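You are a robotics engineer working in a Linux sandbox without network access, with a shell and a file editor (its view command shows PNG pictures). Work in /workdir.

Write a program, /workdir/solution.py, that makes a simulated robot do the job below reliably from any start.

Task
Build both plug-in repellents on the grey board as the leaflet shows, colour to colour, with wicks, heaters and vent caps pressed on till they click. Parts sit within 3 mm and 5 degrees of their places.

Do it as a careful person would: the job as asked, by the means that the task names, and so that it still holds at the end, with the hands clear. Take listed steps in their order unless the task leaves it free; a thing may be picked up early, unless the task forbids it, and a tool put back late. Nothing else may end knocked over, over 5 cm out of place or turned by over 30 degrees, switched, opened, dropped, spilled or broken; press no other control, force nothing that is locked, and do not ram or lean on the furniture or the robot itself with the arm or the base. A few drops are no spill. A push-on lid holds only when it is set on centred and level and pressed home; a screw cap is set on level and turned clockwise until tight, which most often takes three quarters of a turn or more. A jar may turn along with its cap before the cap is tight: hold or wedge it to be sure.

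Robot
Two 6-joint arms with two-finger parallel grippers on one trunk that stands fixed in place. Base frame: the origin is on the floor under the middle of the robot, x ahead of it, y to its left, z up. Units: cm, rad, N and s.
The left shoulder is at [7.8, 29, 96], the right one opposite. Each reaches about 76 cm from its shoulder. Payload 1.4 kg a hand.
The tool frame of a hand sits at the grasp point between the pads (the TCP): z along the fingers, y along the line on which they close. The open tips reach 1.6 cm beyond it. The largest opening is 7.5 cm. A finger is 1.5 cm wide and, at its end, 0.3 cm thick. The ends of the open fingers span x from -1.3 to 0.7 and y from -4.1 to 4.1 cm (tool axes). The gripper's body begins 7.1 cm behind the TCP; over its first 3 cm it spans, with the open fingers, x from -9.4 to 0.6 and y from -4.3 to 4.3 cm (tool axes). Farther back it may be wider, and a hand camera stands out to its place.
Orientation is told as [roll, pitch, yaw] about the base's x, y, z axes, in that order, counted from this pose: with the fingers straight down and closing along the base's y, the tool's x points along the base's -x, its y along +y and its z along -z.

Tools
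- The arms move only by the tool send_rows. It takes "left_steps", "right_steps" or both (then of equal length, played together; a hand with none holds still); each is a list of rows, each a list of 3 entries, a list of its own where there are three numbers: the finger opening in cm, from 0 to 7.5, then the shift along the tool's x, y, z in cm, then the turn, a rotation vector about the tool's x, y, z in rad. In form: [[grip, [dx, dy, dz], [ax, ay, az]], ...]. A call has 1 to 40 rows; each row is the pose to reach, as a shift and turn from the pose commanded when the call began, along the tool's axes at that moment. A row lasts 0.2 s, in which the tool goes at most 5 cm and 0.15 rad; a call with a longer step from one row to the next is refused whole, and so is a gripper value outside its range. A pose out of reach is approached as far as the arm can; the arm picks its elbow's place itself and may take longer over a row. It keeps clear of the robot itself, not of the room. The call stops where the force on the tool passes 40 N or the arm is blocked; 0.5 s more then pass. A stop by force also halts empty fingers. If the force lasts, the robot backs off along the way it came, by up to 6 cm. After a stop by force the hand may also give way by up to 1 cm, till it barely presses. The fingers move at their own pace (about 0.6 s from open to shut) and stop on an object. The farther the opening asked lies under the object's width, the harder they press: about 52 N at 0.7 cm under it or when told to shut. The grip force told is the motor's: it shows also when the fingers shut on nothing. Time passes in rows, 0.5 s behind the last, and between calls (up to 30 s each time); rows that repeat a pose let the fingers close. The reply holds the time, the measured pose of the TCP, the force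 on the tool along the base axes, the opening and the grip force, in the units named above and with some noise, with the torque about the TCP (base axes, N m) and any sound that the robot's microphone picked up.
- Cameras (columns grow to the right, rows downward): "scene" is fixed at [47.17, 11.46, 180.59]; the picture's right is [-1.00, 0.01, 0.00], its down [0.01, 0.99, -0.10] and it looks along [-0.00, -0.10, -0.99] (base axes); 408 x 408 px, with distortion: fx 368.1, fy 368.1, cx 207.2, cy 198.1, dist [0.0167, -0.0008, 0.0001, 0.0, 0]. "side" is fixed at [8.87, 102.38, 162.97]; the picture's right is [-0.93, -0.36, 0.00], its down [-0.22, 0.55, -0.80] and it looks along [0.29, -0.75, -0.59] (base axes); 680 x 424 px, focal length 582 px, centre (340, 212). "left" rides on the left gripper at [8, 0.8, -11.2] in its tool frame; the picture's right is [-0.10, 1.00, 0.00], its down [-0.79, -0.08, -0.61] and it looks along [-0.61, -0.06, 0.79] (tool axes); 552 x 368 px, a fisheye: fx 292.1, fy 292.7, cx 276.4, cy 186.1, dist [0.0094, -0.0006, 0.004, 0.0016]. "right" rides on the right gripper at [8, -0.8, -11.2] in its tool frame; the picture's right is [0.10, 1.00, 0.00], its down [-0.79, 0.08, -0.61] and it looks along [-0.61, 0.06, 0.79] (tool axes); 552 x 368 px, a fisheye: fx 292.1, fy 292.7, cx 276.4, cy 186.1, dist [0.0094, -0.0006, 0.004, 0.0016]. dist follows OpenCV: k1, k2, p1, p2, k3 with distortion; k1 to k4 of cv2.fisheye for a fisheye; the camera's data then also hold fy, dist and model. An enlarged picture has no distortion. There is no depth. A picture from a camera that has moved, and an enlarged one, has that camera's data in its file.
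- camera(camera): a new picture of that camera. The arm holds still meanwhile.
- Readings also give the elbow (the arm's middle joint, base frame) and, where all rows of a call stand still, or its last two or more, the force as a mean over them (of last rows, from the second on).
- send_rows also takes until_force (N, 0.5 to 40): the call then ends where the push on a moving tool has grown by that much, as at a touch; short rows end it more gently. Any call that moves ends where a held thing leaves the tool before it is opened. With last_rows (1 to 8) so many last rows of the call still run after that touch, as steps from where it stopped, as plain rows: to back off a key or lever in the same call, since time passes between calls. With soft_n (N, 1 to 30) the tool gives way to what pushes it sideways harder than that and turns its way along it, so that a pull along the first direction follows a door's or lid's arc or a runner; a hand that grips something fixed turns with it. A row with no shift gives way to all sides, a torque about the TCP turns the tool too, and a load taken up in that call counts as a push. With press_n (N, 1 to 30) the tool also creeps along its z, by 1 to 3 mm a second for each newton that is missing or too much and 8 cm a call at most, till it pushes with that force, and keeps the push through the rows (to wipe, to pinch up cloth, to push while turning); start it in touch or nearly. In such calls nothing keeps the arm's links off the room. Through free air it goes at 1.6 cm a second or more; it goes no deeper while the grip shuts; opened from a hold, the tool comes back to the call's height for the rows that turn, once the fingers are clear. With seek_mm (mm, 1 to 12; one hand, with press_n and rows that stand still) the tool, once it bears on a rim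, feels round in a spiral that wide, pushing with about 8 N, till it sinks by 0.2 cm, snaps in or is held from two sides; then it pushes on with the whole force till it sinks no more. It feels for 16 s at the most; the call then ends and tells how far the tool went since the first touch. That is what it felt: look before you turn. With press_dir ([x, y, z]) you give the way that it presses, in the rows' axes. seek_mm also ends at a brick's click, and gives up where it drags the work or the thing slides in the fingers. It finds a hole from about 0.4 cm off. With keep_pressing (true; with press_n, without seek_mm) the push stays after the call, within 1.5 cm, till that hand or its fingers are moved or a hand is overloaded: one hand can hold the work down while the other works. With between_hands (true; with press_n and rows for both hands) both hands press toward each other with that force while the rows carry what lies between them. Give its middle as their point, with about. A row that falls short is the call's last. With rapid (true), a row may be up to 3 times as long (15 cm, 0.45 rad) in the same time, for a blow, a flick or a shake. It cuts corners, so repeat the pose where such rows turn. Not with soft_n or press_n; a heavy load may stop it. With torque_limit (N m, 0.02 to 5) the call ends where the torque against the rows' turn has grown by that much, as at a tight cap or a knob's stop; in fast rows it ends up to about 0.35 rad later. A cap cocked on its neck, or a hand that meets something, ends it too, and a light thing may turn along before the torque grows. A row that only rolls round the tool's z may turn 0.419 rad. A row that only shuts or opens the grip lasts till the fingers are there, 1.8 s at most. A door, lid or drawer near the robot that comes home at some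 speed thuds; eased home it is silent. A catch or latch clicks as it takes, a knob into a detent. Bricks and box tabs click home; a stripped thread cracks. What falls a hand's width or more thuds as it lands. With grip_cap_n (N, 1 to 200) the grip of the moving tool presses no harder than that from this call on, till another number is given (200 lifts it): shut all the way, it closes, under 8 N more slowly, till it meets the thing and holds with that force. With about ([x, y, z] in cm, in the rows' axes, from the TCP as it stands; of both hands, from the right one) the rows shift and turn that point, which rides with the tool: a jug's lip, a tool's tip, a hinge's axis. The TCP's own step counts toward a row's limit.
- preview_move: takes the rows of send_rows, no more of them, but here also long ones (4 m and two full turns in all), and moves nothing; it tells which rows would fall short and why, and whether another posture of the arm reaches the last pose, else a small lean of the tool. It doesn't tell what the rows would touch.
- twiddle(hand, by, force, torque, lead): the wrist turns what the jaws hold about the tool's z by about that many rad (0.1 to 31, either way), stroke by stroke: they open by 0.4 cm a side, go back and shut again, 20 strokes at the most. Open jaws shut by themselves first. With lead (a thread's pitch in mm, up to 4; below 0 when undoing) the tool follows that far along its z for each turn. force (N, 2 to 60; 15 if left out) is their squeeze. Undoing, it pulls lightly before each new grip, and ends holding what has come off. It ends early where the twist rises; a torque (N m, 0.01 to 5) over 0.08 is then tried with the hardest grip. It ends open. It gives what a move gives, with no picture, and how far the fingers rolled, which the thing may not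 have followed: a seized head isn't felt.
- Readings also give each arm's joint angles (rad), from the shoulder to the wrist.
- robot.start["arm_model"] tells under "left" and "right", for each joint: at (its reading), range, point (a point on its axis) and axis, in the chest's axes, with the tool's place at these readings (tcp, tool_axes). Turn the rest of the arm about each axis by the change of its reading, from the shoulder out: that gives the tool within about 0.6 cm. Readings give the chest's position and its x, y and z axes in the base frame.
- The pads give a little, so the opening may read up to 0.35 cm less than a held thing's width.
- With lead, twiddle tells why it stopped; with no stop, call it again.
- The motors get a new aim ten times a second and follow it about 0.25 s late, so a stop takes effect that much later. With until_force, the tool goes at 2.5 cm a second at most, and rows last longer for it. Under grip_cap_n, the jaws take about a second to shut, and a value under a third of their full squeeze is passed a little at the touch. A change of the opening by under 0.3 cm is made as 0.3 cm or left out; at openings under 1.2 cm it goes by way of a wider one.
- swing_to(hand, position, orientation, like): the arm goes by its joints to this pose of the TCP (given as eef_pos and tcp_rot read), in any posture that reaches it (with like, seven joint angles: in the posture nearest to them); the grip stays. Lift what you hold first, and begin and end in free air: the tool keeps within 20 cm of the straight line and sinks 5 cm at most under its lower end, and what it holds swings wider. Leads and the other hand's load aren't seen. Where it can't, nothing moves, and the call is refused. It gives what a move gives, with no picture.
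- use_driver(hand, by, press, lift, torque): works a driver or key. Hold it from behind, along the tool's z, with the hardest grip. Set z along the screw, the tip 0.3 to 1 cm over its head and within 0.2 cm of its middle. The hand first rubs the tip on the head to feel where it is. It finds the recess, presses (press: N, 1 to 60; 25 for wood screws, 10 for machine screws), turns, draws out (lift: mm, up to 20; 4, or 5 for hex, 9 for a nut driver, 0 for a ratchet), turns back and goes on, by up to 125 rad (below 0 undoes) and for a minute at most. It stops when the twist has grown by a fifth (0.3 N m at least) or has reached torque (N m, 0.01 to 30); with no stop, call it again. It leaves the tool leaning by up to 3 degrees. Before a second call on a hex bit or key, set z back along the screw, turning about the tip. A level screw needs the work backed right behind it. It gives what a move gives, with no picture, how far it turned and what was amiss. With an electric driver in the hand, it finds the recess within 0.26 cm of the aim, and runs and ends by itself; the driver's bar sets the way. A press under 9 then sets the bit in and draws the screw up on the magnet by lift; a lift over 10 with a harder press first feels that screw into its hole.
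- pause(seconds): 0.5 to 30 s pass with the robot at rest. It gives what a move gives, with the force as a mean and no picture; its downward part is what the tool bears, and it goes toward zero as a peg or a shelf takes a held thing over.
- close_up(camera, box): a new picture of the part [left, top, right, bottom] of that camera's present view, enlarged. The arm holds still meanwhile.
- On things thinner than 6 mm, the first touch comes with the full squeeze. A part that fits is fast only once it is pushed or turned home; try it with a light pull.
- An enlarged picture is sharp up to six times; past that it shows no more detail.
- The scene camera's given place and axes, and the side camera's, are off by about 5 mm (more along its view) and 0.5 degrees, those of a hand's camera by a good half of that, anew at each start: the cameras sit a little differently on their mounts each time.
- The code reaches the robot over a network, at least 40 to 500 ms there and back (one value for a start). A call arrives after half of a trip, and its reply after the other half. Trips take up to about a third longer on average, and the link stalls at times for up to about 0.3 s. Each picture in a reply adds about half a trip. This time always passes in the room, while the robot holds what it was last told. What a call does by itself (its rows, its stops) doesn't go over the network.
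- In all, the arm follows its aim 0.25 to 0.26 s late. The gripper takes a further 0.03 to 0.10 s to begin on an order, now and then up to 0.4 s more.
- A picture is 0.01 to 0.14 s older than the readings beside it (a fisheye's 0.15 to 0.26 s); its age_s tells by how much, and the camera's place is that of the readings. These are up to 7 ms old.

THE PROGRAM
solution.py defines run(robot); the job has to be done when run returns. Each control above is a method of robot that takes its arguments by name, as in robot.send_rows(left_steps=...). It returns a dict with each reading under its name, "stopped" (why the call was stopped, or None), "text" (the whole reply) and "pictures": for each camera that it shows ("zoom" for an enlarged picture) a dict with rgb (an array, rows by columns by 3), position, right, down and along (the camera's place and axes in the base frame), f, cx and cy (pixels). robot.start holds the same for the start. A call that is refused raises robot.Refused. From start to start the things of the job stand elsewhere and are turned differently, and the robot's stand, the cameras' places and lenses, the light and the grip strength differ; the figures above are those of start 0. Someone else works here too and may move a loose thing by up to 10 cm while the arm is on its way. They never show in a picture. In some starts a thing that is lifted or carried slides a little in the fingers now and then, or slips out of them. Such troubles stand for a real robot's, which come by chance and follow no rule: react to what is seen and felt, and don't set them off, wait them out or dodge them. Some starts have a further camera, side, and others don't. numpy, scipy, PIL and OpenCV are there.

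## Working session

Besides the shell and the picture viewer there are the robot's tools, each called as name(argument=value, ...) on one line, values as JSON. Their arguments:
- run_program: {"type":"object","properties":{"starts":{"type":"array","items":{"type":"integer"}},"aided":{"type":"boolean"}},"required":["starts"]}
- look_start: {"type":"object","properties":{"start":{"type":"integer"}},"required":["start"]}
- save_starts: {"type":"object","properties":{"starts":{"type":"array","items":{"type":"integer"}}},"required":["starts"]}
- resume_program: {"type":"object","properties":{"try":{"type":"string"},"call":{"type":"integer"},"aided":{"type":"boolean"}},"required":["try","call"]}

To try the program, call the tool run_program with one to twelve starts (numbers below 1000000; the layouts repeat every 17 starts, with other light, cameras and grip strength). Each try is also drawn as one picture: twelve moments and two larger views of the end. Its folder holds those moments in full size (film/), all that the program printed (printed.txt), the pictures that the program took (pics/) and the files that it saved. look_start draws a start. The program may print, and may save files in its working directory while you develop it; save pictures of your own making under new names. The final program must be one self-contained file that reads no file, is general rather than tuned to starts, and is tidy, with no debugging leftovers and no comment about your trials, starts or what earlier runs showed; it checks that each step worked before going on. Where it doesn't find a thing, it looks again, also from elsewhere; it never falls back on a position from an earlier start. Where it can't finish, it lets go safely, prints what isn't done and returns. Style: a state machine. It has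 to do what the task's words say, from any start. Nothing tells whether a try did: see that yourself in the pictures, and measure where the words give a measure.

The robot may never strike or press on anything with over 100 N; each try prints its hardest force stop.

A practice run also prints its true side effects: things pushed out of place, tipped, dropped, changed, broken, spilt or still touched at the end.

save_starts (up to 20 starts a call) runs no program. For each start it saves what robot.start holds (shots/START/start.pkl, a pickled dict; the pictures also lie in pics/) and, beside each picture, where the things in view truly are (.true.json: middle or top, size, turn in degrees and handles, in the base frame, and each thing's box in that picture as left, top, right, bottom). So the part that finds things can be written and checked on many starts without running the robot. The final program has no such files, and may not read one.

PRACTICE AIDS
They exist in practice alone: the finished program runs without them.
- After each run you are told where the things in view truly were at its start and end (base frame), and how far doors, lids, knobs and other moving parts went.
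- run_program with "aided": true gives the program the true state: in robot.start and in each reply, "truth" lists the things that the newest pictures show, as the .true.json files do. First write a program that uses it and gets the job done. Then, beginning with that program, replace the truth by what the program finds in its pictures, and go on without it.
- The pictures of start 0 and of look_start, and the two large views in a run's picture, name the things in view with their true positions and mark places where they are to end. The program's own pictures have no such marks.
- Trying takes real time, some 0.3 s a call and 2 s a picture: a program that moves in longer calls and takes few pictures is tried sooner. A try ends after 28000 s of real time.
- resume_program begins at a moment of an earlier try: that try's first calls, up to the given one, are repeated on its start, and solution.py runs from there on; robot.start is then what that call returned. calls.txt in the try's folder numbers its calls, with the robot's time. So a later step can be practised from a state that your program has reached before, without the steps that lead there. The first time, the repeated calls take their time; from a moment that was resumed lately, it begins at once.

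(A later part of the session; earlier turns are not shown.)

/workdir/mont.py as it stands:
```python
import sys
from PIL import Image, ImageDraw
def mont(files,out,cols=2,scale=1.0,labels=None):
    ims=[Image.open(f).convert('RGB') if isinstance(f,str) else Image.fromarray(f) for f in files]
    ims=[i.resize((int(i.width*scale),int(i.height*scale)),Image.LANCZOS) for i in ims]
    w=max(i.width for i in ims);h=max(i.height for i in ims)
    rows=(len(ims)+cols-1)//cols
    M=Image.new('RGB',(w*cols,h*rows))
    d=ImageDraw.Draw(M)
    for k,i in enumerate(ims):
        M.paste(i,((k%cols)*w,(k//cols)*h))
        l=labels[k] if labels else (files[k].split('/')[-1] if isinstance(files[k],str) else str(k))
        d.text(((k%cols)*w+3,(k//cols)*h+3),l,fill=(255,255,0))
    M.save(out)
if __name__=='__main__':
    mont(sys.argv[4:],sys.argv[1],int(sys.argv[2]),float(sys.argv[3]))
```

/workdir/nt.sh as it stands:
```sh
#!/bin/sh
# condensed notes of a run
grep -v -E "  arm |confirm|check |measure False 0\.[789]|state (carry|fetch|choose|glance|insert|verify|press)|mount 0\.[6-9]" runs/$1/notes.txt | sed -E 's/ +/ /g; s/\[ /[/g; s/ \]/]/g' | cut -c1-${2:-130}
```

run_program(starts=[170,173,175,179,178,180,181,183])

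```text
start 170: the program ran to its end; ended at 389 s after 226 calls; force stops 0; side effects: none; picture: runs/027_start170/film.png
truly, at the start (base frame, cm): repellent board middle [53.1, 6.1, 77.2], turned 105.0 degrees; refill bottle middle [43.9, 37.7, 76.7], turned -81.0 degrees; refill bottle middle [65.3, -25.0, 76.7], turned -135.0 degrees; wick plug middle [37.1, 22.2, 75.1], turned -18.0 degrees; orange heater middle [55.6, 24.0, 79.7], turned -84.0 degrees; orange vent cap middle [37.3, 32.3, 74.8], turned -55.0 degrees; wick plug middle [37.1, 14.0, 75.1], turned 23.0 degrees; blue heater middle [51.2, -16.5, 79.7], turned -98.0 degrees; blue vent cap middle [39.3, 5.6, 74.8], turned 43.0 degrees; parts block middle [48.0, -16.0, 76.3], turned -98.0 degrees; parts block middle [52.4, 23.7, 76.3], turned -84.0 degrees
truly, at the end (base frame, cm): repellent board middle [53.1, 6.1, 77.2], turned 105.0 degrees; refill bottle middle [53.6, 11.9, 77.9], turned -86.0 degrees; refill bottle middle [56.5, 1.3, 77.9], turned -128.0 degrees; wick plug middle [56.5, 1.3, 79.4], turned -141.0 degrees; orange heater middle [54.3, 0.7, 81.4], turned 105.0 degrees; orange vent cap middle [56.4, 1.3, 84.3], turned -89.0 degrees; wick plug middle [53.6, 11.9, 79.4], turned 164.0 degrees; blue heater middle [51.4, 11.3, 81.4], turned 105.0 degrees; blue vent cap middle [53.6, 11.9, 84.3], turned 75.0 degrees
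truly, parts that move: pink gift box lid flap turns from 90 (shut) to 0 (open) degrees: 0 at the start, 0 to 0 on the way, 0 at the end; pink gift box right lid wing turns from 90 (shut) to 0 (open) degrees: 0 at the start, 0 to 0 on the way, 0 at the end; pink gift box lid turns from 90 (shut) to 0 (open) degrees: 0 at the start, 0 to 0 on the way, 0 at the end
Both repellents are built.

start 173: the program ran to its end; ended at 451 s after 251 calls; force stops 0; side effects: none; picture: runs/027_start173/film.png
truly, at the start (base frame, cm): repellent board middle [52.3, 3.8, 77.2], turned 88.0 degrees; refill bottle middle [44.5, 33.4, 76.7], turned 55.0 degrees; refill bottle middle [54.1, -22.6, 76.7], turned -98.0 degrees; wick plug middle [39.3, 21.3, 75.1], turned -19.0 degrees; orange heater middle [56.2, 24.0, 79.7], turned -90.0 degrees; orange vent cap middle [54.3, 33.7, 74.8], turned -64.0 degrees; wick plug middle [40.8, 9.5, 75.1], turned 117.0 degrees; blue heater middle [56.2, -14.0, 79.7], turned -90.0 degrees; blue vent cap middle [47.1, -29.6, 74.8], turned 7.0 degrees; parts block middle [53.0, 24.0, 76.3], turned -90.0 degrees; parts block middle [53.0, -14.0, 76.3], turned -90.0 degrees; leaflet middle [74.0, 7.9, 87.3], turned -89.0 degrees
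truly, at the end (base frame, cm): repellent board middle [52.3, 3.8, 77.2], turned 88.0 degrees; refill bottle middle [54.5, 9.3, 77.9], turned 32.0 degrees; refill bottle middle [54.1, -1.8, 77.9], turned -87.0 degrees; wick plug middle [54.1, -1.8, 79.4], turned -151.0 degrees; orange heater middle [51.9, -1.7, 81.4], turned 88.0 degrees; orange vent cap middle [54.1, -1.8, 84.3], turned -89.0 degrees; wick plug middle [54.5, 9.3, 79.4], turned 111.0 degrees; blue heater middle [52.3, 9.3, 81.4], turned 88.0 degrees; blue vent cap middle [54.5, 9.2, 84.3], turned 18.0 degrees
truly, parts that move: pink gift box lid flap turns from 90 (shut) to 0 (open) degrees: 0 at the start, 0 to 0 on the way, 0 at the end; pink gift box lid turns from 90 (shut) to 0 (open) degrees: 0 at the start, 0 to 0 on the way, 0 at the end; pink gift box right lid wing turns from 90 (shut) to 0 (open) degrees: 0 at the start, 0 to 0 on the way, 0 at the end; pink gift box left lid wing turns from 90 (shut) to 0 (open) degrees: 0 at the start, 0 to 0 on the way, 0 at the end; pink gift box back wall turns from 90 (shut) to 0 (open) degrees: -0 at the start, -0 to -0 on the way, -0 at the end; pink gift box left back ear turns from 90 (shut) to 0 (open) degrees: 0 at the start, 0 to 0 on the way, 0 at the end
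Trouble: the fingers missed the cap
Both repellents are built.

start 175: the program ran to its end; ended at 327 s after 203 calls; force stops 0; side effects: none; picture: runs/027_start175/film.png
truly, at the start (base frame, cm): repellent board middle [46.2, 6.2, 77.2], turned -79.0 degrees; refill bottle middle [56.3, 37.8, 76.7], turned 167.0 degrees; refill bottle middle [67.1, -29.2, 76.7], turned -174.0 degrees; wick plug middle [65.4, 31.8, 75.1], turned -67.0 degrees; orange heater middle [47.1, 24.0, 79.7], turned -84.0 degrees; orange vent cap middle [46.9, 35.7, 74.8], turned 160.0 degrees; wick plug middle [41.5, -20.0, 75.1], turned -12.0 degrees; blue heater middle [52.9, -13.0, 79.7], turned -91.0 degrees; blue vent cap middle [51.1, -26.1, 74.8], turned 20.0 degrees; pink gift box left lid wing middle [39.0, -63.8, 74.1], turned to 0.0 degrees (shut 90.0, open 0.0); parts block middle [43.9, 23.6, 76.3], turned -84.0 degrees; pink gift box lid flap middle [49.3, -55.2, 74.1], turned to 0.0 degrees (shut 90.0, open 0.0); pink gift box left back ear middle [38.0, -73.4, 74.1], turned to 0.0 degrees (shut 90.0, open 0.0); pink gift box lid middle [49.3, -64.0, 74.1], turned to 0.0 degrees (shut 90.0, open 0.0); pink gift box back wall middle [49.3, -73.3, 74.1], turned to -0.0 degrees (shut 90.0, open 0.0); pink gift box left side middle [38.0, -83.2, 74.1], turned to 0.0 degrees (shut 90.0, open 0.0)
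truly, at the end (base frame, cm): repellent board middle [46.2, 6.2, 77.2], turned -79.0 degrees; refill bottle middle [43.3, 11.3, 77.9], turned 171.0 degrees; refill bottle middle [45.5, 0.5, 77.9], turned -142.0 degrees; wick plug middle [43.3, 11.3, 79.4], turned -125.0 degrees; orange heater middle [45.5, 11.6, 81.4], turned -79.0 degrees; orange vent cap middle [43.3, 11.2, 84.3], turned 122.0 degrees; wick plug middle [45.5, 0.5, 79.4], turned 139.0 degrees; blue heater middle [47.5, 0.8, 81.4], turned -78.0 degrees; blue vent cap middle [45.4, 0.3, 84.3], turned 52.0 degrees
truly, parts that move: pink gift box left lid wing turns from 90 (shut) to 0 (open) degrees: 0 at the start, 0 to 0 on the way, 0 at the end; pink gift box lid flap turns from 90 (shut) to 0 (open) degrees: 0 at the start, 0 to 0 on the way, 0 at the end; pink gift box left back ear turns from 90 (shut) to 0 (open) degrees: 0 at the start, 0 to 0 on the way, 0 at the end; pink gift box lid turns from 90 (shut) to 0 (open) degrees: 0 at the start, 0 to 0 on the way, 0 at the end; pink gift box back wall turns from 90 (shut) to 0 (open) degrees: -0 at the start, -0 to -0 on the way, -0 at the end; pink gift box left side turns from 90 (shut) to 0 (open) degrees: 0 at the start, 0 to 0 on the way, 0 at the end; pink gift box right lid wing turns from 90 (shut) to 0 (open) degrees: 0 at the start, 0 to 0 on the way, 0 at the end; pink gift box right back ear turns from 90 (shut) to 0 (open) degrees: 0 at the start, 0 to 0 on the way, 0 at the end
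Both repellents are built.

start 179: the program ran to its end; ended at 591 s after 277 calls; force stops 0; side effects: none; picture: runs/027_start179/film.png
truly, at the start (base frame, cm): repellent board middle [47.6, 0.5, 77.2], turned -79.0 degrees; refill bottle middle [32.4, 30.7, 76.7], turned 143.0 degrees; refill bottle middle [71.8, -27.9, 76.7], turned -148.0 degrees; wick plug middle [60.3, 30.2, 75.1], turned -111.0 degrees; orange heater middle [49.5, 24.1, 79.7], turned -75.0 degrees; orange vent cap middle [51.8, 38.8, 74.8], turned -121.0 degrees; wick plug middle [46.1, -37.7, 75.1], turned 163.0 degrees; blue heater middle [46.1, -20.8, 79.7], turned -114.0 degrees; blue vent cap middle [34.4, -7.5, 74.8], turned 54.0 degrees; parts block middle [43.2, -19.5, 76.3], turned -114.0 degrees; parts block middle [46.4, 23.2, 76.3], turned -75.0 degrees; leaflet middle [69.0, -2.1, 87.3], turned -92.0 degrees
truly, at the end (base frame, cm): repellent board middle [47.6, 0.5, 77.2], turned -79.0 degrees; refill bottle middle [44.7, 5.6, 77.9], turned -176.0 degrees; refill bottle middle [46.8, -5.4, 77.9], turned -153.0 degrees; wick plug middle [46.8, -5.4, 79.4], turned -168.0 degrees; orange heater middle [46.8, 6.0, 81.4], turned -80.0 degrees; orange vent cap middle [44.6, 5.6, 84.3], turned -154.0 degrees; wick plug middle [44.7, 5.6, 79.4], turned -163.0 degrees; blue heater middle [48.9, -4.8, 81.4], turned -79.0 degrees; blue vent cap middle [46.7, -5.3, 84.3], turned 3.0 degrees
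truly, parts that move: pink gift box lid flap turns from 90 (shut) to 0 (open) degrees: 0 at the start, 0 to 0 on the way, 0 at the end; pink gift box right lid wing turns from 90 (shut) to 0 (open) degrees: 0 at the start, 0 to 0 on the way, 0 at the end; pink gift box lid turns from 90 (shut) to 0 (open) degrees: 0 at the start, 0 to 0 on the way, 0 at the end; pink gift box left lid wing turns from 90 (shut) to 0 (open) degrees: 0 at the start, 0 to 0 on the way, 0 at the end; pink gift box back wall turns from 90 (shut) to 0 (open) degrees: -0 at the start, -0 to -0 on the way, -0 at the end; pink gift box right back ear turns from 90 (shut) to 0 (open) degrees: 0 at the start, 0 to 0 on the way, 0 at the end
Trouble: the bottle is not in its ring
Both repellents are built.

start 178: the program ran to its end; ended at 617 s after 261 calls; force stops 0; side effects: none; picture: runs/027_start178/film.png
truly, at the start (base frame, cm): repellent board middle [47.7, 7.9, 77.2], turned 132.0 degrees; refill bottle middle [61.7, 20.9, 76.7], turned 22.0 degrees; refill bottle middle [47.0, -27.1, 76.7], turned 153.0 degrees; wick plug middle [58.6, 31.3, 75.1], turned 7.0 degrees; orange heater middle [74.5, 22.8, 79.7], turned -137.0 degrees; orange vent cap middle [75.5, 43.5, 74.8], turned 86.0 degrees; wick plug middle [64.6, 12.7, 75.1], turned -161.0 degrees; blue heater middle [43.6, -7.9, 79.7], turned -133.0 degrees; blue vent cap middle [29.4, 5.0, 74.8], turned 145.0 degrees; parts block middle [41.3, -5.7, 76.3], turned -133.0 degrees; pink gift box lid flap middle [10.0, -31.5, 74.1], turned to 0.0 degrees (shut 90.0, open 0.0); leaflet middle [70.1, -6.9, 87.3], turned -135.0 degrees; pink gift box right lid wing middle [11.2, -44.8, 74.1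], turned to 0.0 degrees (shut 90.0, open 0.0)
truly, at the end (base frame, cm): repellent board middle [47.7, 7.9, 77.2], turned 132.0 degrees; refill bottle middle [45.5, 13.2, 77.9], turned -86.0 degrees; refill bottle middle [52.9, 5.1, 77.9], turned 170.0 degrees; wick plug middle [52.9, 5.1, 79.4], turned -47.0 degrees; orange heater middle [51.2, 3.6, 81.4], turned 131.0 degrees; orange vent cap middle [52.8, 5.0, 84.3], turned 57.0 degrees; wick plug middle [45.5, 13.2, 79.4], turned -179.0 degrees; blue heater middle [43.9, 11.8, 81.4], turned 132.0 degrees; blue vent cap middle [45.5, 13.3, 84.3], turned -174.0 degrees; leaflet middle [11.4, -65.1, 87.3], turned -135.0 degrees; pink gift box right back ear middle [5.1, -52.3, 74.1], turned to 0.0 degrees (shut 90.0, open 0.0); pink gift box right lid wing middle [11.2, -44.8, 74.1], turned to 0.0 degrees (shut 90.0, open 0.0); pink gift box right side middle [-1.8, -59.2, 74.1], turned to 0.0 degrees (shut 90.0, open 0.0); pink gift box back wall middle [-2.8, -44.3, 74.1], turned to -0.0 degrees (shut 90.0, open 0.0); pink gift box lid middle [3.7, -37.7, 74.1], turned to 0.0 degrees (shut 90.0, open 0.0); pink gift box middle [-9.8, -51.2, 74.1], turned -45.0 degrees
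truly, parts that move: pink gift box lid flap turns from 90 (shut) to 0 (open) degrees: 0 at the start, 0 to 0 on the way, 0 at the end; pink gift box right lid wing turns from 90 (shut) to 0 (open) degrees: 0 at the start, 0 to 0 on the way, 0 at the end; pink gift box right front ear turns from 90 (shut) to 0 (open) degrees: -0 at the start, -0 to -0 on the way, -0 at the end; pink gift box front wall turns from 90 (shut) to 0 (open) degrees: -0 at the start, -0 to -0 on the way, -0 at the end; pink gift box wall top turns from 90 (shut) to 0 (open) degrees: -0 at the start, -0 to -0 on the way, -0 at the end; pink gift box right back ear turns from 90 (shut) to 0 (open) degrees: 0 at the start, 0 to 0 on the way, 0 at the end; pink gift box right side turns from 90 (shut) to 0 (open) degrees: 0 at the start, 0 to 0 on the way, 0 at the end; pink gift box back wall turns from 90 (shut) to 0 (open) degrees: -0 at the start, -0 to -0 on the way, -0 at the end
Trouble: the wick is not where it was
Both repellents are built.

start 180: the program ran to its end; ended at 609 s after 275 calls; force stops 0; side effects: none; picture: runs/027_start180/film.png
truly, at the start (base frame, cm): repellent board middle [51.3, 12.4, 77.2], turned -16.0 degrees; refill bottle middle [56.5, 28.1, 76.7], turned 113.0 degrees; refill bottle middle [42.9, -30.4, 76.7], turned -34.0 degrees; wick plug middle [63.2, 34.5, 75.1], turned -173.0 degrees; orange heater middle [71.2, 19.5, 79.7], turned -142.0 degrees; orange vent cap middle [76.3, 30.8, 74.8], turned 162.0 degrees; wick plug middle [33.8, -19.4, 75.1], turned 98.0 degrees; blue heater middle [39.6, -6.1, 79.7], turned -119.0 degrees; blue vent cap middle [22.1, -10.8, 74.8], turned 58.0 degrees; parts block middle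 [36.8, -4.5, 76.3], turned -119.0 degrees; pink gift box lid flap middle [10.0, -31.5, 74.1], turned to 0.0 degrees (shut 90.0, open 0.0); leaflet middle [68.2, -8.7, 87.3], turned -136.0 degrees; pink gift box lid middle [3.7, -37.7, 74.1], turned to 0.0 degrees (shut 90.0, open 0.0); pink gift box right lid wing middle [11.2, -44.8, 74.1], turned to 0.0 degrees (shut 90.0, open 0.0)
truly, at the end (base frame, cm): repellent board middle [51.3, 12.4, 77.2], turned -16.0 degrees; refill bottle middle [45.6, 12.0, 77.9], turned 16.0 degrees; refill bottle middle [56.1, 9.0, 77.9], turned 18.0 degrees; wick plug middle [45.6, 12.0, 79.4], turned -21.0 degrees; orange heater middle [46.1, 14.2, 81.4], turned -16.0 degrees; orange vent cap middle [45.5, 12.1, 84.3], turned 133.0 degrees; wick plug middle [56.1, 9.0, 79.4], turned -167.0 degrees; blue heater middle [56.6, 11.2, 81.4], turned -17.0 degrees; blue vent cap middle [56.0, 9.1, 84.3], turned -73.0 degrees; leaflet middle [11.4, -65.1, 87.3], turned -135.0 degrees; pink gift box right back ear middle [5.1, -52.3, 74.1], turned to 0.0 degrees (shut 90.0, open 0.0); pink gift box right lid wing middle [11.2, -44.8, 74.1], turned to 0.0 degrees (shut 90.0, open 0.0); pink gift box back wall middle [-2.8, -44.3, 74.1], turned to -0.0 degrees (shut 90.0, open 0.0); pink gift box right side middle [-1.8, -59.2, 74.1], turned to 0.0 degrees (shut 90.0, open 0.0); pink gift box lid middle [3.7, -37.7, 74.1], turned to 0.0 degrees (shut 90.0, open 0.0); pink gift box middle [-9.8, -51.2, 74.1], turned -45.0 degrees
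truly, parts that move: pink gift box lid flap turns from 90 (shut) to 0 (open) degrees: 0 at the start, 0 to 0 on the way, 0 at the end; pink gift box lid turns from 90 (shut) to 0 (open) degrees: 0 at the start, 0 to 0 on the way, 0 at the end; pink gift box right lid wing turns from 90 (shut) to 0 (open) degrees: 0 at the start, 0 to 0 on the way, 0 at the end; pink gift box right front ear turns from 90 (shut) to 0 (open) degrees: -0 at the start, -0 to -0 on the way, -0 at the end; pink gift box right back ear turns from 90 (shut) to 0 (open) degrees: 0 at the start, 0 to 0 on the way, 0 at the end; pink gift box back wall turns from 90 (shut) to 0 (open) degrees: -0 at the start, -0 to -0 on the way, -0 at the end; pink gift box right side turns from 90 (shut) to 0 (open) degrees: 0 at the start, 0 to 0 on the way, 0 at the end
Trouble: the fingers missed the cap
Both repellents are built.

start 181: the program ran to its end; ended at 894 s after 355 calls; force stops 2, the hardest at 40 N; side effects: none; picture: runs/027_start181/film.png
truly, at the start (base frame, cm): repellent board middle [49.8, 13.5, 77.2], turned 117.0 degrees; refill bottle middle [71.1, 29.4, 76.7], turned -127.0 degrees; refill bottle middle [47.0, -23.2, 76.7], turned -6.0 degrees; wick plug middle [77.5, 21.2, 75.1], turned 134.0 degrees; orange heater middle [69.7, 17.4, 79.7], turned -140.0 degrees; orange vent cap middle [72.3, 39.2, 74.8], turned -130.0 degrees; wick plug middle [26.9, 3.3, 75.1], turned 131.0 degrees; blue heater middle [38.5, -3.1, 79.7], turned -126.0 degrees; blue vent cap middle [30.2, -11.2, 74.8], turned 94.0 degrees; parts block middle [35.9, -1.3, 76.3], turned -126.0 degrees; pink gift box lid flap middle [10.0, -31.5, 74.1], turned to 0.0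 degrees (shut 90.0, open 0.0)
truly, at the end (base frame, cm): repellent board middle [49.8, 13.5, 77.2], turned 117.0 degrees; refill bottle middle [49.1, 19.3, 77.9], turned 170.0 degrees; refill bottle middle [54.0, 9.5, 77.9], turned -88.0 degrees; wick plug middle [54.0, 9.5, 79.4], turned -172.0 degrees; orange heater middle [52.1, 8.5, 81.4], turned 118.0 degrees; orange vent cap middle [55.3, 9.5, 84.8], turned -162.0 degrees; wick plug middle [49.1, 19.3, 79.4], turned -138.0 degrees; blue heater middle [47.1, 18.3, 81.4], turned 117.0 degrees; blue vent cap middle [49.0, 19.3, 84.3], turned 143.0 degrees; leaflet middle [11.4, -65.1, 87.3], turned -135.0 degrees; pink gift box right back ear middle [5.1, -52.3, 74.1], turned to 0.0 degrees (shut 90.0, open 0.0); pink gift box right lid wing middle [11.2, -44.8, 74.1], turned to 0.0 degrees (shut 90.0, open 0.0); pink gift box back wall middle [-2.8, -44.3, 74.1], turned to -0.0 degrees (shut 90.0, open 0.0); pink gift box lid middle [3.7, -37.7, 74.1], turned to 0.0 degrees (shut 90.0, open 0.0); pink gift box right side middle [-1.8, -59.2, 74.1], turned to 0.0 degrees (shut 90.0, open 0.0); pink gift box middle [-9.8, -51.2, 74.1], turned -45.0 degrees
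truly, parts that move: pink gift box lid flap turns from 90 (shut) to 0 (open) degrees: 0 at the start, 0 to 0 on the way, 0 at the end; pink gift box right lid wing turns from 90 (shut) to 0 (open) degrees: 0 at the start, 0 to 0 on the way, 0 at the end; pink gift box front wall turns from 90 (shut) to 0 (open) degrees: -0 at the start, -0 to -0 on the way, -0 at the end; pink gift box left side turns from 90 (shut) to 0 (open) degrees: 0 at the start, 0 to 0 on the way, 0 at the end; pink gift box right back ear turns from 90 (shut) to 0 (open) degrees: 0 at the start, 0 to 0 on the way, 0 at the end; pink gift box right side turns from 90 (shut) to 0 (open) degrees: 0 at the start, 0 to 0 on the way, 0 at the end; pink gift box right front ear turns from 90 (shut) to 0 (open) degrees: -0 at the start, -0 to -0 on the way, -0 at the end; pink gift box back wall turns from 90 (shut) to 0 (open) degrees: -0 at the start, -0 to -0 on the way, -0 at the end
Trouble: the fingers missed the bottle
Trouble: the fingers missed the bottle
Trouble: the board is not where it was
Trouble: the right arm has no clear way
Trouble: the right arm has no clear way
Trouble: the cap does not sit on its place
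Trouble: the cap is out of reach
Trouble: the cap is out of reach
Trouble: the cap is out of reach
Trouble: the cap is out of reach
Trouble: the cap is out of reach
Trouble: the cap is out of reach
Trouble: the cap is out of reach
Not done: orange cap

start 183: the program ran to its end; ended at 519 s after 245 calls; force stops 0; side effects: none; picture: runs/027_start183/film.png
truly, at the start (base frame, cm): repellent board middle [53.9, 5.1, 77.2], turned -137.0 degrees; refill bottle middle [47.0, 20.3, 76.7], turned -162.0 degrees; refill bottle middle [44.4, -26.5, 76.7], turned -156.0 degrees; wick plug middle [42.3, 8.4, 75.1], turned 21.0 degrees; orange heater middle [69.8, 20.2, 79.7], turned -144.0 degrees; orange vent cap middle [80.5, 33.4, 74.8], turned 148.0 degrees; wick plug middle [32.5, -14.0, 75.1], turned 19.0 degrees; blue heater middle [44.0, -7.2, 79.7], turned -135.0 degrees; blue vent cap middle [29.8, -3.7, 74.8], turned 153.0 degrees; parts block middle [41.7, -4.9, 76.3], turned -135.0 degrees; pink gift box lid flap middle [10.0, -31.5, 74.1], turned to 0.0 degrees (shut 90.0, open 0.0)
truly, at the end (base frame, cm): repellent board middle [53.9, 5.1, 77.2], turned -137.0 degrees; refill bottle middle [56.4, 10.3, 77.9], turned 161.0 degrees; refill bottle middle [48.6, 2.7, 77.9], turned 168.0 degrees; wick plug middle [56.4, 10.3, 79.4], turned 84.0 degrees; orange heater middle [58.0, 8.7, 81.4], turned -137.0 degrees; orange vent cap middle [56.5, 10.3, 84.3], turned 109.0 degrees; wick plug middle [48.6, 2.7, 79.4], turned 107.0 degrees; blue heater middle [50.0, 1.1, 81.4], turned -136.0 degrees; blue vent cap middle [48.5, 2.7, 84.3], turned -178.0 degrees; leaflet middle [11.4, -65.1, 87.3], turned -135.0 degrees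; pink gift box right back ear middle [5.1, -52.3, 74.1], turned to 0.0 degrees (shut 90.0, open 0.0); pink gift box right lid wing middle [11.2, -44.8, 74.1], turned to 0.0 degrees (shut 90.0, open 0.0); pink gift box right side middle [-1.8, -59.2, 74.1], turned to 0.0 degrees (shut 90.0, open 0.0); pink gift box back wall middle [-2.9, -44.3, 74.1], turned to -0.0 degrees (shut 90.0, open 0.0); pink gift box lid middle [3.7, -37.7, 74.1], turned to 0.0 degrees (shut 90.0, open 0.0); pink gift box middle [-9.8, -51.2, 74.1], turned -45.0 degrees
truly, parts that move: pink gift box lid flap turns from 90 (shut) to 0 (open) degrees: 0 at the start, 0 to 0 on the way, 0 at the end; pink gift box right lid wing turns from 90 (shut) to 0 (open) degrees: 0 at the start, 0 to 0 on the way, 0 at the end; pink gift box inner wall turns from 90 (shut) to 0 (open) degrees: 0 at the start, 0 to 0 on the way, 0 at the end; pink gift box right back ear turns from 90 (shut) to 0 (open) degrees: 0 at the start, 0 to 0 on the way, 0 at the end; pink gift box right side turns from 90 (shut) to 0 (open) degrees: 0 at the start, 0 to 0 on the way, 0 at the end; pink gift box back wall turns from 90 (shut) to 0 (open) degrees: -0 at the start, -0 to -0 on the way, -0 at the end; pink gift box lid turns from 90 (shut) to 0 (open) degrees: 0 at the start, 0 to 0 on the way, 0 at the end
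Trouble: the bottle is not where it was
Both repellents are built.
```

```bash
cd /workdir && ./nt.sh 027_start181 150 | grep -n "" | awk -F: '$1>=1' | grep -E "TROUBLE|choose|gripped|drag|shoved|set down" | cut -c1-150 | head -60
```

```text
2:[14 12s 88] choose ('bottle', 'orange') [71.38 30.04 76.7] [4.9, 3.8, 4.6, 3.6] ('left', 1.55, True)
5:[20 47s 122] gripped 0.0 40.7 [0.04 0.05 0.08]
6:[21 48s 125] TROUBLE the fingers missed the bottle
9:[25 56s 147] choose ('bottle', 'blue') [47.32 -22.21 76.7] [4.9, 5.1, 4.6, 4.9] ('left', 1.55, True)
12:[30 74s 195] gripped 0.0 28.2 [-0.07 -0.02 -0.02]
13:[31 75s 201] TROUBLE the fingers missed the bottle
16:[35 84s 242] choose ('bottle', 'blue') [72.86 30.25 76.7] [5.6, 5.2, 6.4, 4.9] ('left', 1.55, True)
19:[40 101s 301] gripped 1.38 30.6 [-0.31 -0.06 0.29]
29:[50 116s 407] choose ('bottle', 'orange') [49.07 -24.06 76.7] [5.6] ('right', 1.55, True)
33:[59 138s 480] gripped 1.39 26.5 [-0.03 0.05 0.07]
59:[79 184s 821] TROUBLE the board is not where it was
61:[81 188s 846] TROUBLE the right arm has no clear way
63:[83 193s 883] TROUBLE the right arm has no clear way
68:[89 211s 996] set down [0. 0.03 0.67] [-0.27 -0.45 0.05]
69:[90 214s 1014] set down [0.02 0.06 0.34] [-0.52 0.18 5.5]
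71:[96 224s 1057] choose ('bottle', 'orange') [24.68 -4.88 76.7] [2.5] ('left', 1.55, True)
74:[101 242s 1107] gripped 1.39 29.9 [-0.01 -0.01 0.06]
84:[111 256s 1200] choose ('wick', 'blue') [27.46 4.02 75.15] [12.0, None, 11.1, None] ('left', 0.7, False)
87:[117 276s 1260] gripped 0.59 32.9 [0.12 0.02 0.47]
91:[122 286s 1313] set down [0.03 0.01 0.37] [-0.25 0.06 0.64]
92:[123 289s 1329] set down [-0.03 -0.03 -0.37] [-0.64 0.01 5.44]
93:[125 293s 1349] choose ('wick', 'blue') [36.96 11.97 75.15] [4.7, None, 2.0, None] ('left', 2.3, True)
97:[132 310s 1409] gripped 2.18 25.8 [-0.08 0.09 0.03]
117:[153 345s 1605] choose ('wick', 'orange') [77.81 21.87 75.15] [None] None
119:[153 345s 1605] drag left 19.9 [68.05 20.48 76.35] [-3.48 0.33 -0.]
122:[159 359s 1669] shoved [-3.49 0.39 -0.22] [2.5 -0.8 -1.7] 5.99 None
123:[160 360s 1680] shoved [-3.68 0.46 -0.15] [1.5 -0.8 -3.4] 5.99 None
125:[166 369s 1751] choose ('wick', 'orange') [77.81 21.87 75.15] [34.6] ('left', 0.7, False)
129:[172 415s 1893] gripped 0.59 33.4 [0.08 -0.03 0.2]
137:[177 429s 1967] set down [0.02 0.02 3.06] [-0.32 -0.48 4.88]
138:[178 432s 1983] set down [0.01 -0.06 2.98] [-0.22 0.17 6.62]
139:[180 435s 1999] choose ('wick', 'orange') [39.5 -20.55 75.15] [6.3] ('right', 0.7, True)
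141:[183 450s 2050] choose ('wick', 'orange') [39.5 -20.55 75.05] [6.6] ('right', 0.7, True)
144:[189 463s 2095] gripped 0.6 31.8 [-0.27 0.12 0.39]
164:[212 512s 2346] choose ('heater', 'orange') [66.47 18.46 79.7] [7.4, 5.9] ('left', 5.0, False)
167:[217 524s 2383] gripped 4.88 26.0 [0.18 -0.03 0.13]
172:[223 535s 2457] set down [-0.16 -0.05 0.09] [-0.36 0.31 0.77]
173:[225 539s 2479] choose ('heater', 'orange') [30.15 1.97 79.7] [1.3, 5.9] ('right', 3.6, True)
176:[231 559s 2548] gripped 3.55 27.2 [-0.12 0.01 0.03]
207:[260 629s 2994] choose ('heater', 'blue') [38.9 -2.39 79.7] [5.8] ('right', 5.0, True)
210:[266 651s 3080] gripped 4.82 30.9 [-0.05 -0.15 0.01]
252:[290 715s 3485] choose ('cap', 'blue') [30.73 -10.3 74.85] [3.9, 0.4] ('left', 4.2, True)
255:[295 726s 3524] gripped 4.11 26.1 [0.01 -0.08 0.08]
272:[313 758s 3736] choose ('cap', 'orange') [72.62 39.79 74.85] [3.9] ('left', 4.2, True)
275:[318 769s 3774] gripped 4.13 25.7 [-0.08 -0.14 0.23]
294:[331 808s 4086] TROUBLE the cap does not sit on its place
297:[348 818s 4207] choose ('cap', 'orange') [58.62 8.81 75.92] [None] None
299:[348 818s 4213] TROUBLE the cap is out of reach
302:[349 818s 4243] choose ('cap', 'orange') [58.62 8.81 75.92] [None] None
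304:[349 818s 4250] TROUBLE the cap is out of reach
307:[350 818s 4277] choose ('cap', 'orange') [58.62 8.81 75.92] [None] None
309:[350 818s 4284] TROUBLE the cap is out of reach
312:[351 818s 4311] choose ('cap', 'orange') [58.62 8.81 75.92] [None] None
314:[351 818s 4318] TROUBLE the cap is out of reach
317:[352 818s 4349] choose ('cap', 'orange') [58.62 8.81 75.92] [None] None
319:[352 818s 4356] TROUBLE the cap is out of reach
322:[353 818s 4384] choose ('cap', 'orange') [58.62 8.81 75.92] [None] None
324:[353 818s 4390] TROUBLE the cap is out of reach
327:[354 818s 4426] choose ('cap', 'orange') [58.62 8.81 75.92] [None] None
329:[354 818s 4433] TROUBLE the cap is out of reach
```

```bash
cd /workdir && for s in 179 173 180 178 183; do echo "== $s"; ./nt.sh 027_start$s 150 | grep -B6 -A3 TROUBLE | head -12; done
```

```text
== 179
[114 253s 1039] sight wick False 0.83 [-0.13 0.07 0.05] [-0.45 -0.04 0.17] [0.98 0. 0.21]
[116 257s 1049] down None [0.08 0.1 0.07] [1. -0.3 0.2]
[117 259s 1056] gripped 2.2 28.6 [0.04 -0.18 0.01]
[120 265s 1096] sight board False 0.84 [0.96 -1.1 0.16] [-0.64 -0.81 0.58] [0.01 0.01 1.]
[121 265s 1102] held [-0.13 0.04 0.06] [-0.78 -0.29 -1.57]
[121 265s 1102] support 0.0 [0. 0. 0.]
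[121 265s 1102] TROUBLE the bottle is not in its ring
[121 265s 1102] state recover
[124 284s 1216] state set_down
[125 284s 1220] measure True 0.6
== 173
[215 375s 1776] sight board False 0.82 [-0.05 -0.05 0.01] [0.01 -0.08 0.11] [0. -0. 1.]
[215 375s 1776] seated [-0.02 -0.02 -0.] [-0.12 0.07 -0.] 0.03
[216 375s 1779] choose ('cap', 'blue') [46.63 -29.69 74.85] [1.7] ('right', 4.2, True)
[219 387s 1817] sight cap False 0.9 [0.52 -0.16 -0.3] [-0.31 -0.07 -0.01] [0. -0.01 1.]
[221 390s 1827] down None [0. -0.1 -0.04] [-0.4 -0.4 0.9]
[222 392s 1836] gripped 0.0 39.7 [0.01 -0.1 0.07]
[223 394s 1840] TROUBLE the fingers missed the cap
[223 394s 1840] state recover
[224 395s 1844] state survey
[227 400s 1865] choose ('cap', 'blue') [52.11 -23.93 74.85] [1.8] ('right', 4.2, True)
== 180
[238 535s 2858] dragged [-10. 4.11 -0.7] [1.9 -1.6 4.2] None
[239 536s 2865] state survey
[242 542s 2889] choose ('cap', 'orange') [65.86 33.74 74.85] [1.3] ('left', 4.2, True)
[244 548s 2915] sight cap False 0.82 [0.03 -0.11 -0.05] [-0.02 0.1 -0.] [-0. -0. 1.]
[246 551s 2927] down None [0.03 0.05 0.12] [-0.5 0.8 -0.1]
[247 554s 2938] gripped 0.0 26.2 [-0.17 -0.02 0.05]
[248 556s 2942] TROUBLE the fingers missed the cap
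[248 556s 2942] state recover
[249 557s 2948] state survey
[252 563s 2975] choose ('cap', 'orange') [57.6 31.3 74.85] [0.5] ('left', 4.2, True)
== 178
[48 97s 355] align [-0.09 0.21 1.45] 0.23
[49 100s 372] lowered False [0.1 0.01 0.03] [0.5 -0.5 -0.3]
[52 103s 387] sight board False 0.88 [0.14 -0.19 -0.02] [-0.05 0.09 -0.22] [0. 0. 1.]
[52 103s 387] seated [0.11 -0.09 0.05] [1.1 -0.31 -0.] 0.14
[53 103s 408] choose ('wick', 'orange') [58.94 30.4 75.15] [1.7, 11.7, 1.4, 11.1] ('left', 2.3, True)
[56 133s 508] sight wick False 0.13 [-0.27 -0.96 -1.01] [-0.03 0.11 0.08] [1. -0. 0.]
[56 133s 508] TROUBLE the wick is not where it was
[56 133s 508] state recover
[57 136s 515] state survey
[60 142s 556] choose ('wick', 'orange') [53.14 27.71 75.15] [1.9, 11.7, 1.6, 11.1] ('left', 2.3, True)
== 183
[33 64s 221] sight board False 0.82 [-0.01 -0.07 0.09] [-0.01 -0.11 -0.01] [-0. 0. 1.]
[33 64s 221] seated [0.04 -0.16 0.1] [-0.02 0.07 0.] 0.17
[34 64s 227] choose ('bottle', 'blue') [43.84 -23.74 76.7] [1.6] ('right', 3.5, True)
[37 80s 280] mount 1.0 [0.18 0.16 0.32]
[38 80s 283] sight bottle False 0.71 [0.42 -3.09 0.63] [-0.54 0.39 0.] [-0.01 0.01 1.]
[40 84s 294] sight bottle False 0.32 [0.03 -0.04 0.75] [2.96 0.35 0.] [0.05 -0. 1.]
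[40 84s 294] TROUBLE the bottle is not where it was
[40 84s 294] state recover
[41 86s 301] state survey
[44 93s 334] choose ('bottle', 'blue') [43.84 -23.74 76.7] [1.3] ('right', 3.5, True)
```

```bash
cd /workdir && ./nt.sh 027_start181 160 | sed -n '2,8p;9,13p;16,19p;29,70p'; grep -E "  arm " runs/027_start181/notes.txt | sed -E 's/ +/ /g' | head -4 | cut -c1-200
```

```text
[14 12s 88] choose ('bottle', 'orange') [71.38 30.04 76.7] [4.9, 3.8, 4.6, 3.6] ('left', 1.55, True)
[17 40s 111] sight bottle False 0.81 [-0.12 -0.52 0.39] [2.48 -1.82 -0.03] [0.03 0.04 1.]
[19 45s 118] down None [-0.05 -0.04 -0.07] [0.7 -0.7 1.]
[20 47s 122] gripped 0.0 40.7 [0.04 0.05 0.08]
[21 48s 125] TROUBLE the fingers missed the bottle
[21 48s 125] state recover
[22 50s 128] state survey
[25 56s 147] choose ('bottle', 'blue') [47.32 -22.21 76.7] [4.9, 5.1, 4.6, 4.9] ('left', 1.55, True)
[27 68s 175] sight bottle False 0.86 [0.02 0.08 0.3] [-0.93 0.33 0.] [0.01 -0.02 1.]
[29 72s 186] down None [-0.02 0.11 0.05] [0.4 -0.7 1.2]
[30 74s 195] gripped 0.0 28.2 [-0.07 -0.02 -0.02]
[31 75s 201] TROUBLE the fingers missed the bottle
[35 84s 242] choose ('bottle', 'blue') [72.86 30.25 76.7] [5.6, 5.2, 6.4, 4.9] ('left', 1.55, True)
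[37 95s 279] sight bottle False 0.89 [-0.06 -0.12 -0.37] [0.26 0.61 -0.] [-0.01 -0. 1.]
[39 99s 291] down None [0.03 -0.14 -0.09] [2.2 -0.1 0.1]
[40 101s 301] gripped 1.38 30.6 [-0.31 -0.06 0.29]
[50 116s 407] choose ('bottle', 'orange') [49.07 -24.06 76.7] [5.6] ('right', 1.55, True)
[54 129s 454] sight bottle False 0.83 [-0.21 -0.55 1.26] [4.33 -4.72 -0.05] [0.09 0.06 0.99]
[56 132s 461] sight bottle False 0.71 [0.14 0.03 -0.04] [0.17 -0.01 0.01] [0. 0. 1.]
[58 136s 472] down None [0.02 0.01 0.] [-1.1 -0.1 0.7]
[59 138s 480] gripped 1.39 26.5 [-0.03 0.05 0.07]
[62 143s 521] sight board False 0.78 [0.61 0.74 0.3] [-0.48 1.44 -2.67] [0. 0.03 1.]
[62 143s 521] held [-0.23 -0.01 0.34] [-0.08 0.45 0.24]
[62 143s 521] align [-0.31 0.28 6.54] 0.48
[64 147s 545] sight board False 0.79 [0.02 0.02 0.01] [0.06 -0.14 -0.07] [0. -0. 1.]
[64 147s 545] held [0.11 -0.01 -0.1] [0.05 1.85 -0.11]
[64 147s 545] align [-0.26 0.54 1.84] 0.6
[66 149s 564] sight board False 0.76 [0.05 -0.03 0.06] [0.06 -0.03 -0.08] [0. -0. 1.]
[66 149s 564] held [0.01 -0.01 -0.02] [0.04 0.11 -0.09]
[66 149s 564] align [0.09 0.12 1.62] 0.15
[67 152s 584] lowered False [0.56 0.63 0.97] [-1.6 -2.3 5.6]
[69 154s 598] sight board False 0.73 [-0.07 0.06 -0.06] [-0.07 0.01 0.04] [-0. 0. 1.]
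[69 154s 599] held [-0.06 -0. 0.07] [0.08 -1.26 -0.2]
[69 154s 599] align [-0.12 0.27 1.06] 0.35
[71 157s 624] sight board False 0.77 [-0.15 0.15 0.] [-0.03 -0.02 0.26] [-0. -0. 1.]
[71 157s 624] held [-0. -0.01 -0.02] [0.07 -0.97 -0.15]
[71 157s 624] align [-0.27 0.35 1.86] 0.48
[73 160s 645] sight board False 0.79 [0. 0.02 0.03] [0.02 0. -0.02] [0. -0. 1.]
[73 160s 645] held [-0.04 0.01 0.05] [-0.01 -0.64 0.01]
[73 160s 645] align [-0.07 -0.08 1.79] 0.11
[74 163s 662] lowered False [0.45 0.7 1.01] [-0.3 -1.4 7.1]
[75 180s 781] sought [0.69 0.73 0.85] [-1.11 -1.15 8.19] None
[77 181s 795] sight board False 0.78 [-0.04 -0.07 -0.14] [-0.08 0.09 -0.01] [-0. 0. 1.]
[77 181s 796] held [-0.5 0.01 0.26] [-0.14 -12.53 0.19]
[77 181s 796] align [0.23 -0.18 1.17] 0.75
[79 184s 821] sight board False 0.05 [0.49 -0.72 0.47] [-1.26 0.04 -1.68] [-0.02 0.01 1.]
[79 184s 821] TROUBLE the board is not where it was
[79 184s 821] state recover
[81 188s 846] TROUBLE the right arm has no clear way
[81 188s 846] state recover
[83 193s 883] TROUBLE the right arm has no clear way
[83 193s 883] state recover
[86 204s 950] state set_down
[87 204s 956] measure True 0.88
[87 204s 956] held [-1.36 -0.17 -0.04] [3.05 -28.21 -0.89]
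[89 211s 996] set down [0. 0.03 0.67] [-0.27 -0.45 0.05]
[90 214s 1014] set down [0.02 0.06 0.34] [-0.52 0.18 5.5]
[92 217s 1026] state survey
[17 40s 111] arm left [ 0.4 0.9 -0.39] [-2.48 1.82 0. ] q [0. 1.07 0.85 0.44 0.01 0.01] [ 1.45 1. -1.82]
[27 68s 175] arm left [ 0.28 1.19 -0.79] [ 0.16 2.24 -0.29] q [-0.97 1.07 0.92 0.23 -0.24 -0.13] [ 1.63 1.14 -1.53]
[37 95s 279] arm left [ 0.21 0.77 -0.27] [-2.09 1.5 -0.24] q [0.1 1.11 0.83 0.36 0.46 0.44] [ 1.45 1.34 -1.33]
[43 106s 340] arm left [ 0.19 0.92 -0.16] [-1.81 1.07 0.28] q [-0.15 0.22 2.25 -0.21 0.31 0.3 ] [ 1.22 1.39 -1.28]
```

```bash
cd /workdir && ./nt.sh 027_start181 160 | sed -n '272,296p'; ls runs/027_start181 | grep -E "fit(01[5-9]|02[6-9]|07[6-9]|32[0-9]|33[0-2])" | tr '\n' ' '; ls runs/027_start179 | grep -E "fit12[01]" | tr '\n' ' '
```

```text
[313 758s 3736] choose ('cap', 'orange') [72.62 39.79 74.85] [3.9] ('left', 4.2, True)
[315 763s 3751] sight cap False 0.91 [0.1 -0.09 0.12] [-0.2 0.08 -0.] [-0. -0. 1.]
[317 767s 3763] down None [0.16 -0.06 0.03] [-0.1 0.1 0.6]
[318 769s 3774] gripped 4.13 25.7 [-0.08 -0.14 0.23]
[321 774s 3815] sight board False 0.84 [-0.24 -0.19 0.01] [-0.45 0.17 0.53] [-0.01 0.01 1.]
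[321 774s 3815] measure False 0.64
[321 774s 3816] measure False 0.64
[321 774s 3817] measure False 0.66
[321 774s 3818] measure False 0.57
[321 774s 3818] measure False 0.21
[322 774s 3847] measure True 0.6
[322 774s 3847] held [-0.16 0.02 -0.09] [-0.07 -0.73 0.06]
[322 774s 3847] align [0.09 -0.17 3.77] 0.19
[324 781s 3866] sight board False 0.77 [-0.11 -0.08 -0.04] [0.16 -0. 0.03] [0. -0. 1.]
[324 781s 3866] held [0.06 -0.03 -0.07] [0.06 0.33 0.]
[324 781s 3866] align [0.02 -0.08 1.63] 0.09
[325 785s 3888] lowered False [0.63 -0.34 0.62] [-2.9 0.5 6.9]
[326 802s 4045] sought [1.25 0.26 0.19] [-0.6 -0.35 8.05] None
[330 808s 4080] sight board False 0.75 [0.15 0.28 -0.12] [0.35 0.02 -0.21] [0.01 -0. 1.]
[330 808s 4080] measure False 0.13
[331 808s 4086] measure True 0.13
[331 808s 4086] seated [0. 0. 0.] [0. 0. 0.] 0.0
[331 808s 4086] TROUBLE the cap does not sit on its place
[331 808s 4086] state recover
[332 812s 4093] state survey
fit017_001_bottle.jpg fit027_002_bottle.jpg fit077_024_board.jpg fit077_025_bottle.jpg fit077_026_bottle.jpg fit077_027_bottle.jpg fit077_028_bottle.jpg fit079_029_board.jpg fit321_176_board.jpg fit321_177_cap.jpg fit321_178_cap.jpg fit321_179_cap.jpg fit321_180_cap.jpg fit321_181_cap.jpg fit321_182_cap.jpg fit321_183_cap.jpg fit321_184_cap.jpg fit321_185_cap.jpg fit321_186_cap.jpg fit321_187_cap.jpg fit322_188_cap.jpg fit324_189_board.jpg fit324_190_cap.jpg fit330_191_board.jpg fit330_192_cap.jpg fit331_193_cap.jpg fit120_052_board.jpg fit121_053_wick.jpg fit121_054_bottle.jpg 
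```

```bash
cd /workdir && R=runs/027_start181; python3 mont.py m.png 3 0.62 $R/fit017_001_bottle.jpg $R/fit027_002_bottle.jpg $R/fit079_029_board.jpg $R/fit077_024_board.jpg $R/fit324_189_board.jpg $R/fit324_190_cap.jpg $R/fit330_191_board.jpg runs/027_start179/fit121_054_bottle.jpg runs/027_start179/fit120_052_board.jpg; grep -E "^\[(18|19|20|28|29|30|32[3-7]) " $R/log.txt | cut -c1-260
```

```text
[18 43.1] l n4 g3.4 [ 3.01 -0.94  2.96] [-0.03 -0.04  0.03] {} -> [70.28 28.96 81.73] q[ 0.03  1.09  0.    0.99  0.24  1.61 -0.01] F[ 0.7 -0.1  0.2] gap 3.37 0.0 {}
[19 44.6] l n3 g3.4 [1.08 0.12 0.59] [-0.  0.  0.] {'until_force': 15} -> [69.93 29.09 80.47] q[ 0.03  1.1   0.    1.03  0.2   1.62 -0.02] F[ 0.7 -0.7  1. ] gap 3.37 0.0 {}
[20 46.7] l n1 g0.0 [ 0.  0. -0.] [ 0. -0. -0.] {'grip_cap_n': 30} -> [70.01 29.18 80.46] q[ 0.03  1.1   0.    1.03  0.19  1.62 -0.02] F[-0.59  0.15  0.2 ] gap 0.0 40.7 {}
[28 70.3] l n4 g3.4 [ 3.37 -0.13  2.59] [ 0.   -0.01 -0.02] {} -> [ 46.39 -22.81  81.94] q[0.97 1.13 0.   0.98 0.09 1.82 0.15] F[-1.4  0.7  1.3] gap 3.41 0.1 {}
[29 71.8] l n3 g3.4 [ 1.06 -0.06  0.48] [0.01 0.01 0.  ] {'until_force': 15} -> [ 46.17 -22.58  80.85] q[0.97 1.14 0.   1.02 0.06 1.81 0.15] F[ 0.4 -0.7  1.2] gap 3.41 0.1 {}
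[30 74.0] l n1 g0.0 [-0. -0.  0.] [ 0. -0. -0.] {'grip_cap_n': 30} -> [ 46.2  -22.72  80.87] q[0.97 1.14 0.   1.01 0.06 1.81 0.15] F[-0.52  0.65  0.53] gap 0.0 28.2 {}
[323 781.2] l n5 g0.0 [ 1.9  -0.25  1.57] [ 0.  0. -0.] {} -> [53.69  9.45 86.97] q[ 0.46  0.53  0.    1.81 -0.04  1.77  0.13] F[ 0.2  0.4 -0.8] gap 4.13 26.4 {'stops so far': '2, the hardest at 40 N'}
[325 784.6] l n5 g0.0 [ 1.41 -0.13  1.16] [ 0.  0. -0.] {'until_force': 8} -> [54.21  9.03 85.94] q[ 0.46  0.56  0.    1.83 -0.13  1.77  0.13] F[-2.9  0.5  6.9] gap 4.13 25.9 {'stops so far': '2, the hardest at 40 N'}
[326 801.7] l n4 g0.0 [-0.  0.  0.] [ 0. -0. -0.] {'press_n': 8, 'press_dir': [0.78, -0.03, 0.63], 'seek_mm': 4} -> [54.82  9.64 85.52] q[ 0.43  0.56  0.    1.93 -0.32  1.73  0.12] F[-0.6  -0.35  8.05] gap 4.13 25.4 {'the left tool went since the first touch':
[327 803.0] l n1 g6.0 [-0.  0. -0.] [-0. -0. -0.] {} -> [53.83 10.21 84.21] q[ 0.43  0.56  0.    1.94 -0.28  1.73  0.12] F[ 0.23 -0.81  3.94] gap 6.03 0.7 {'stops so far': '2, the hardest at 40 N'}
```

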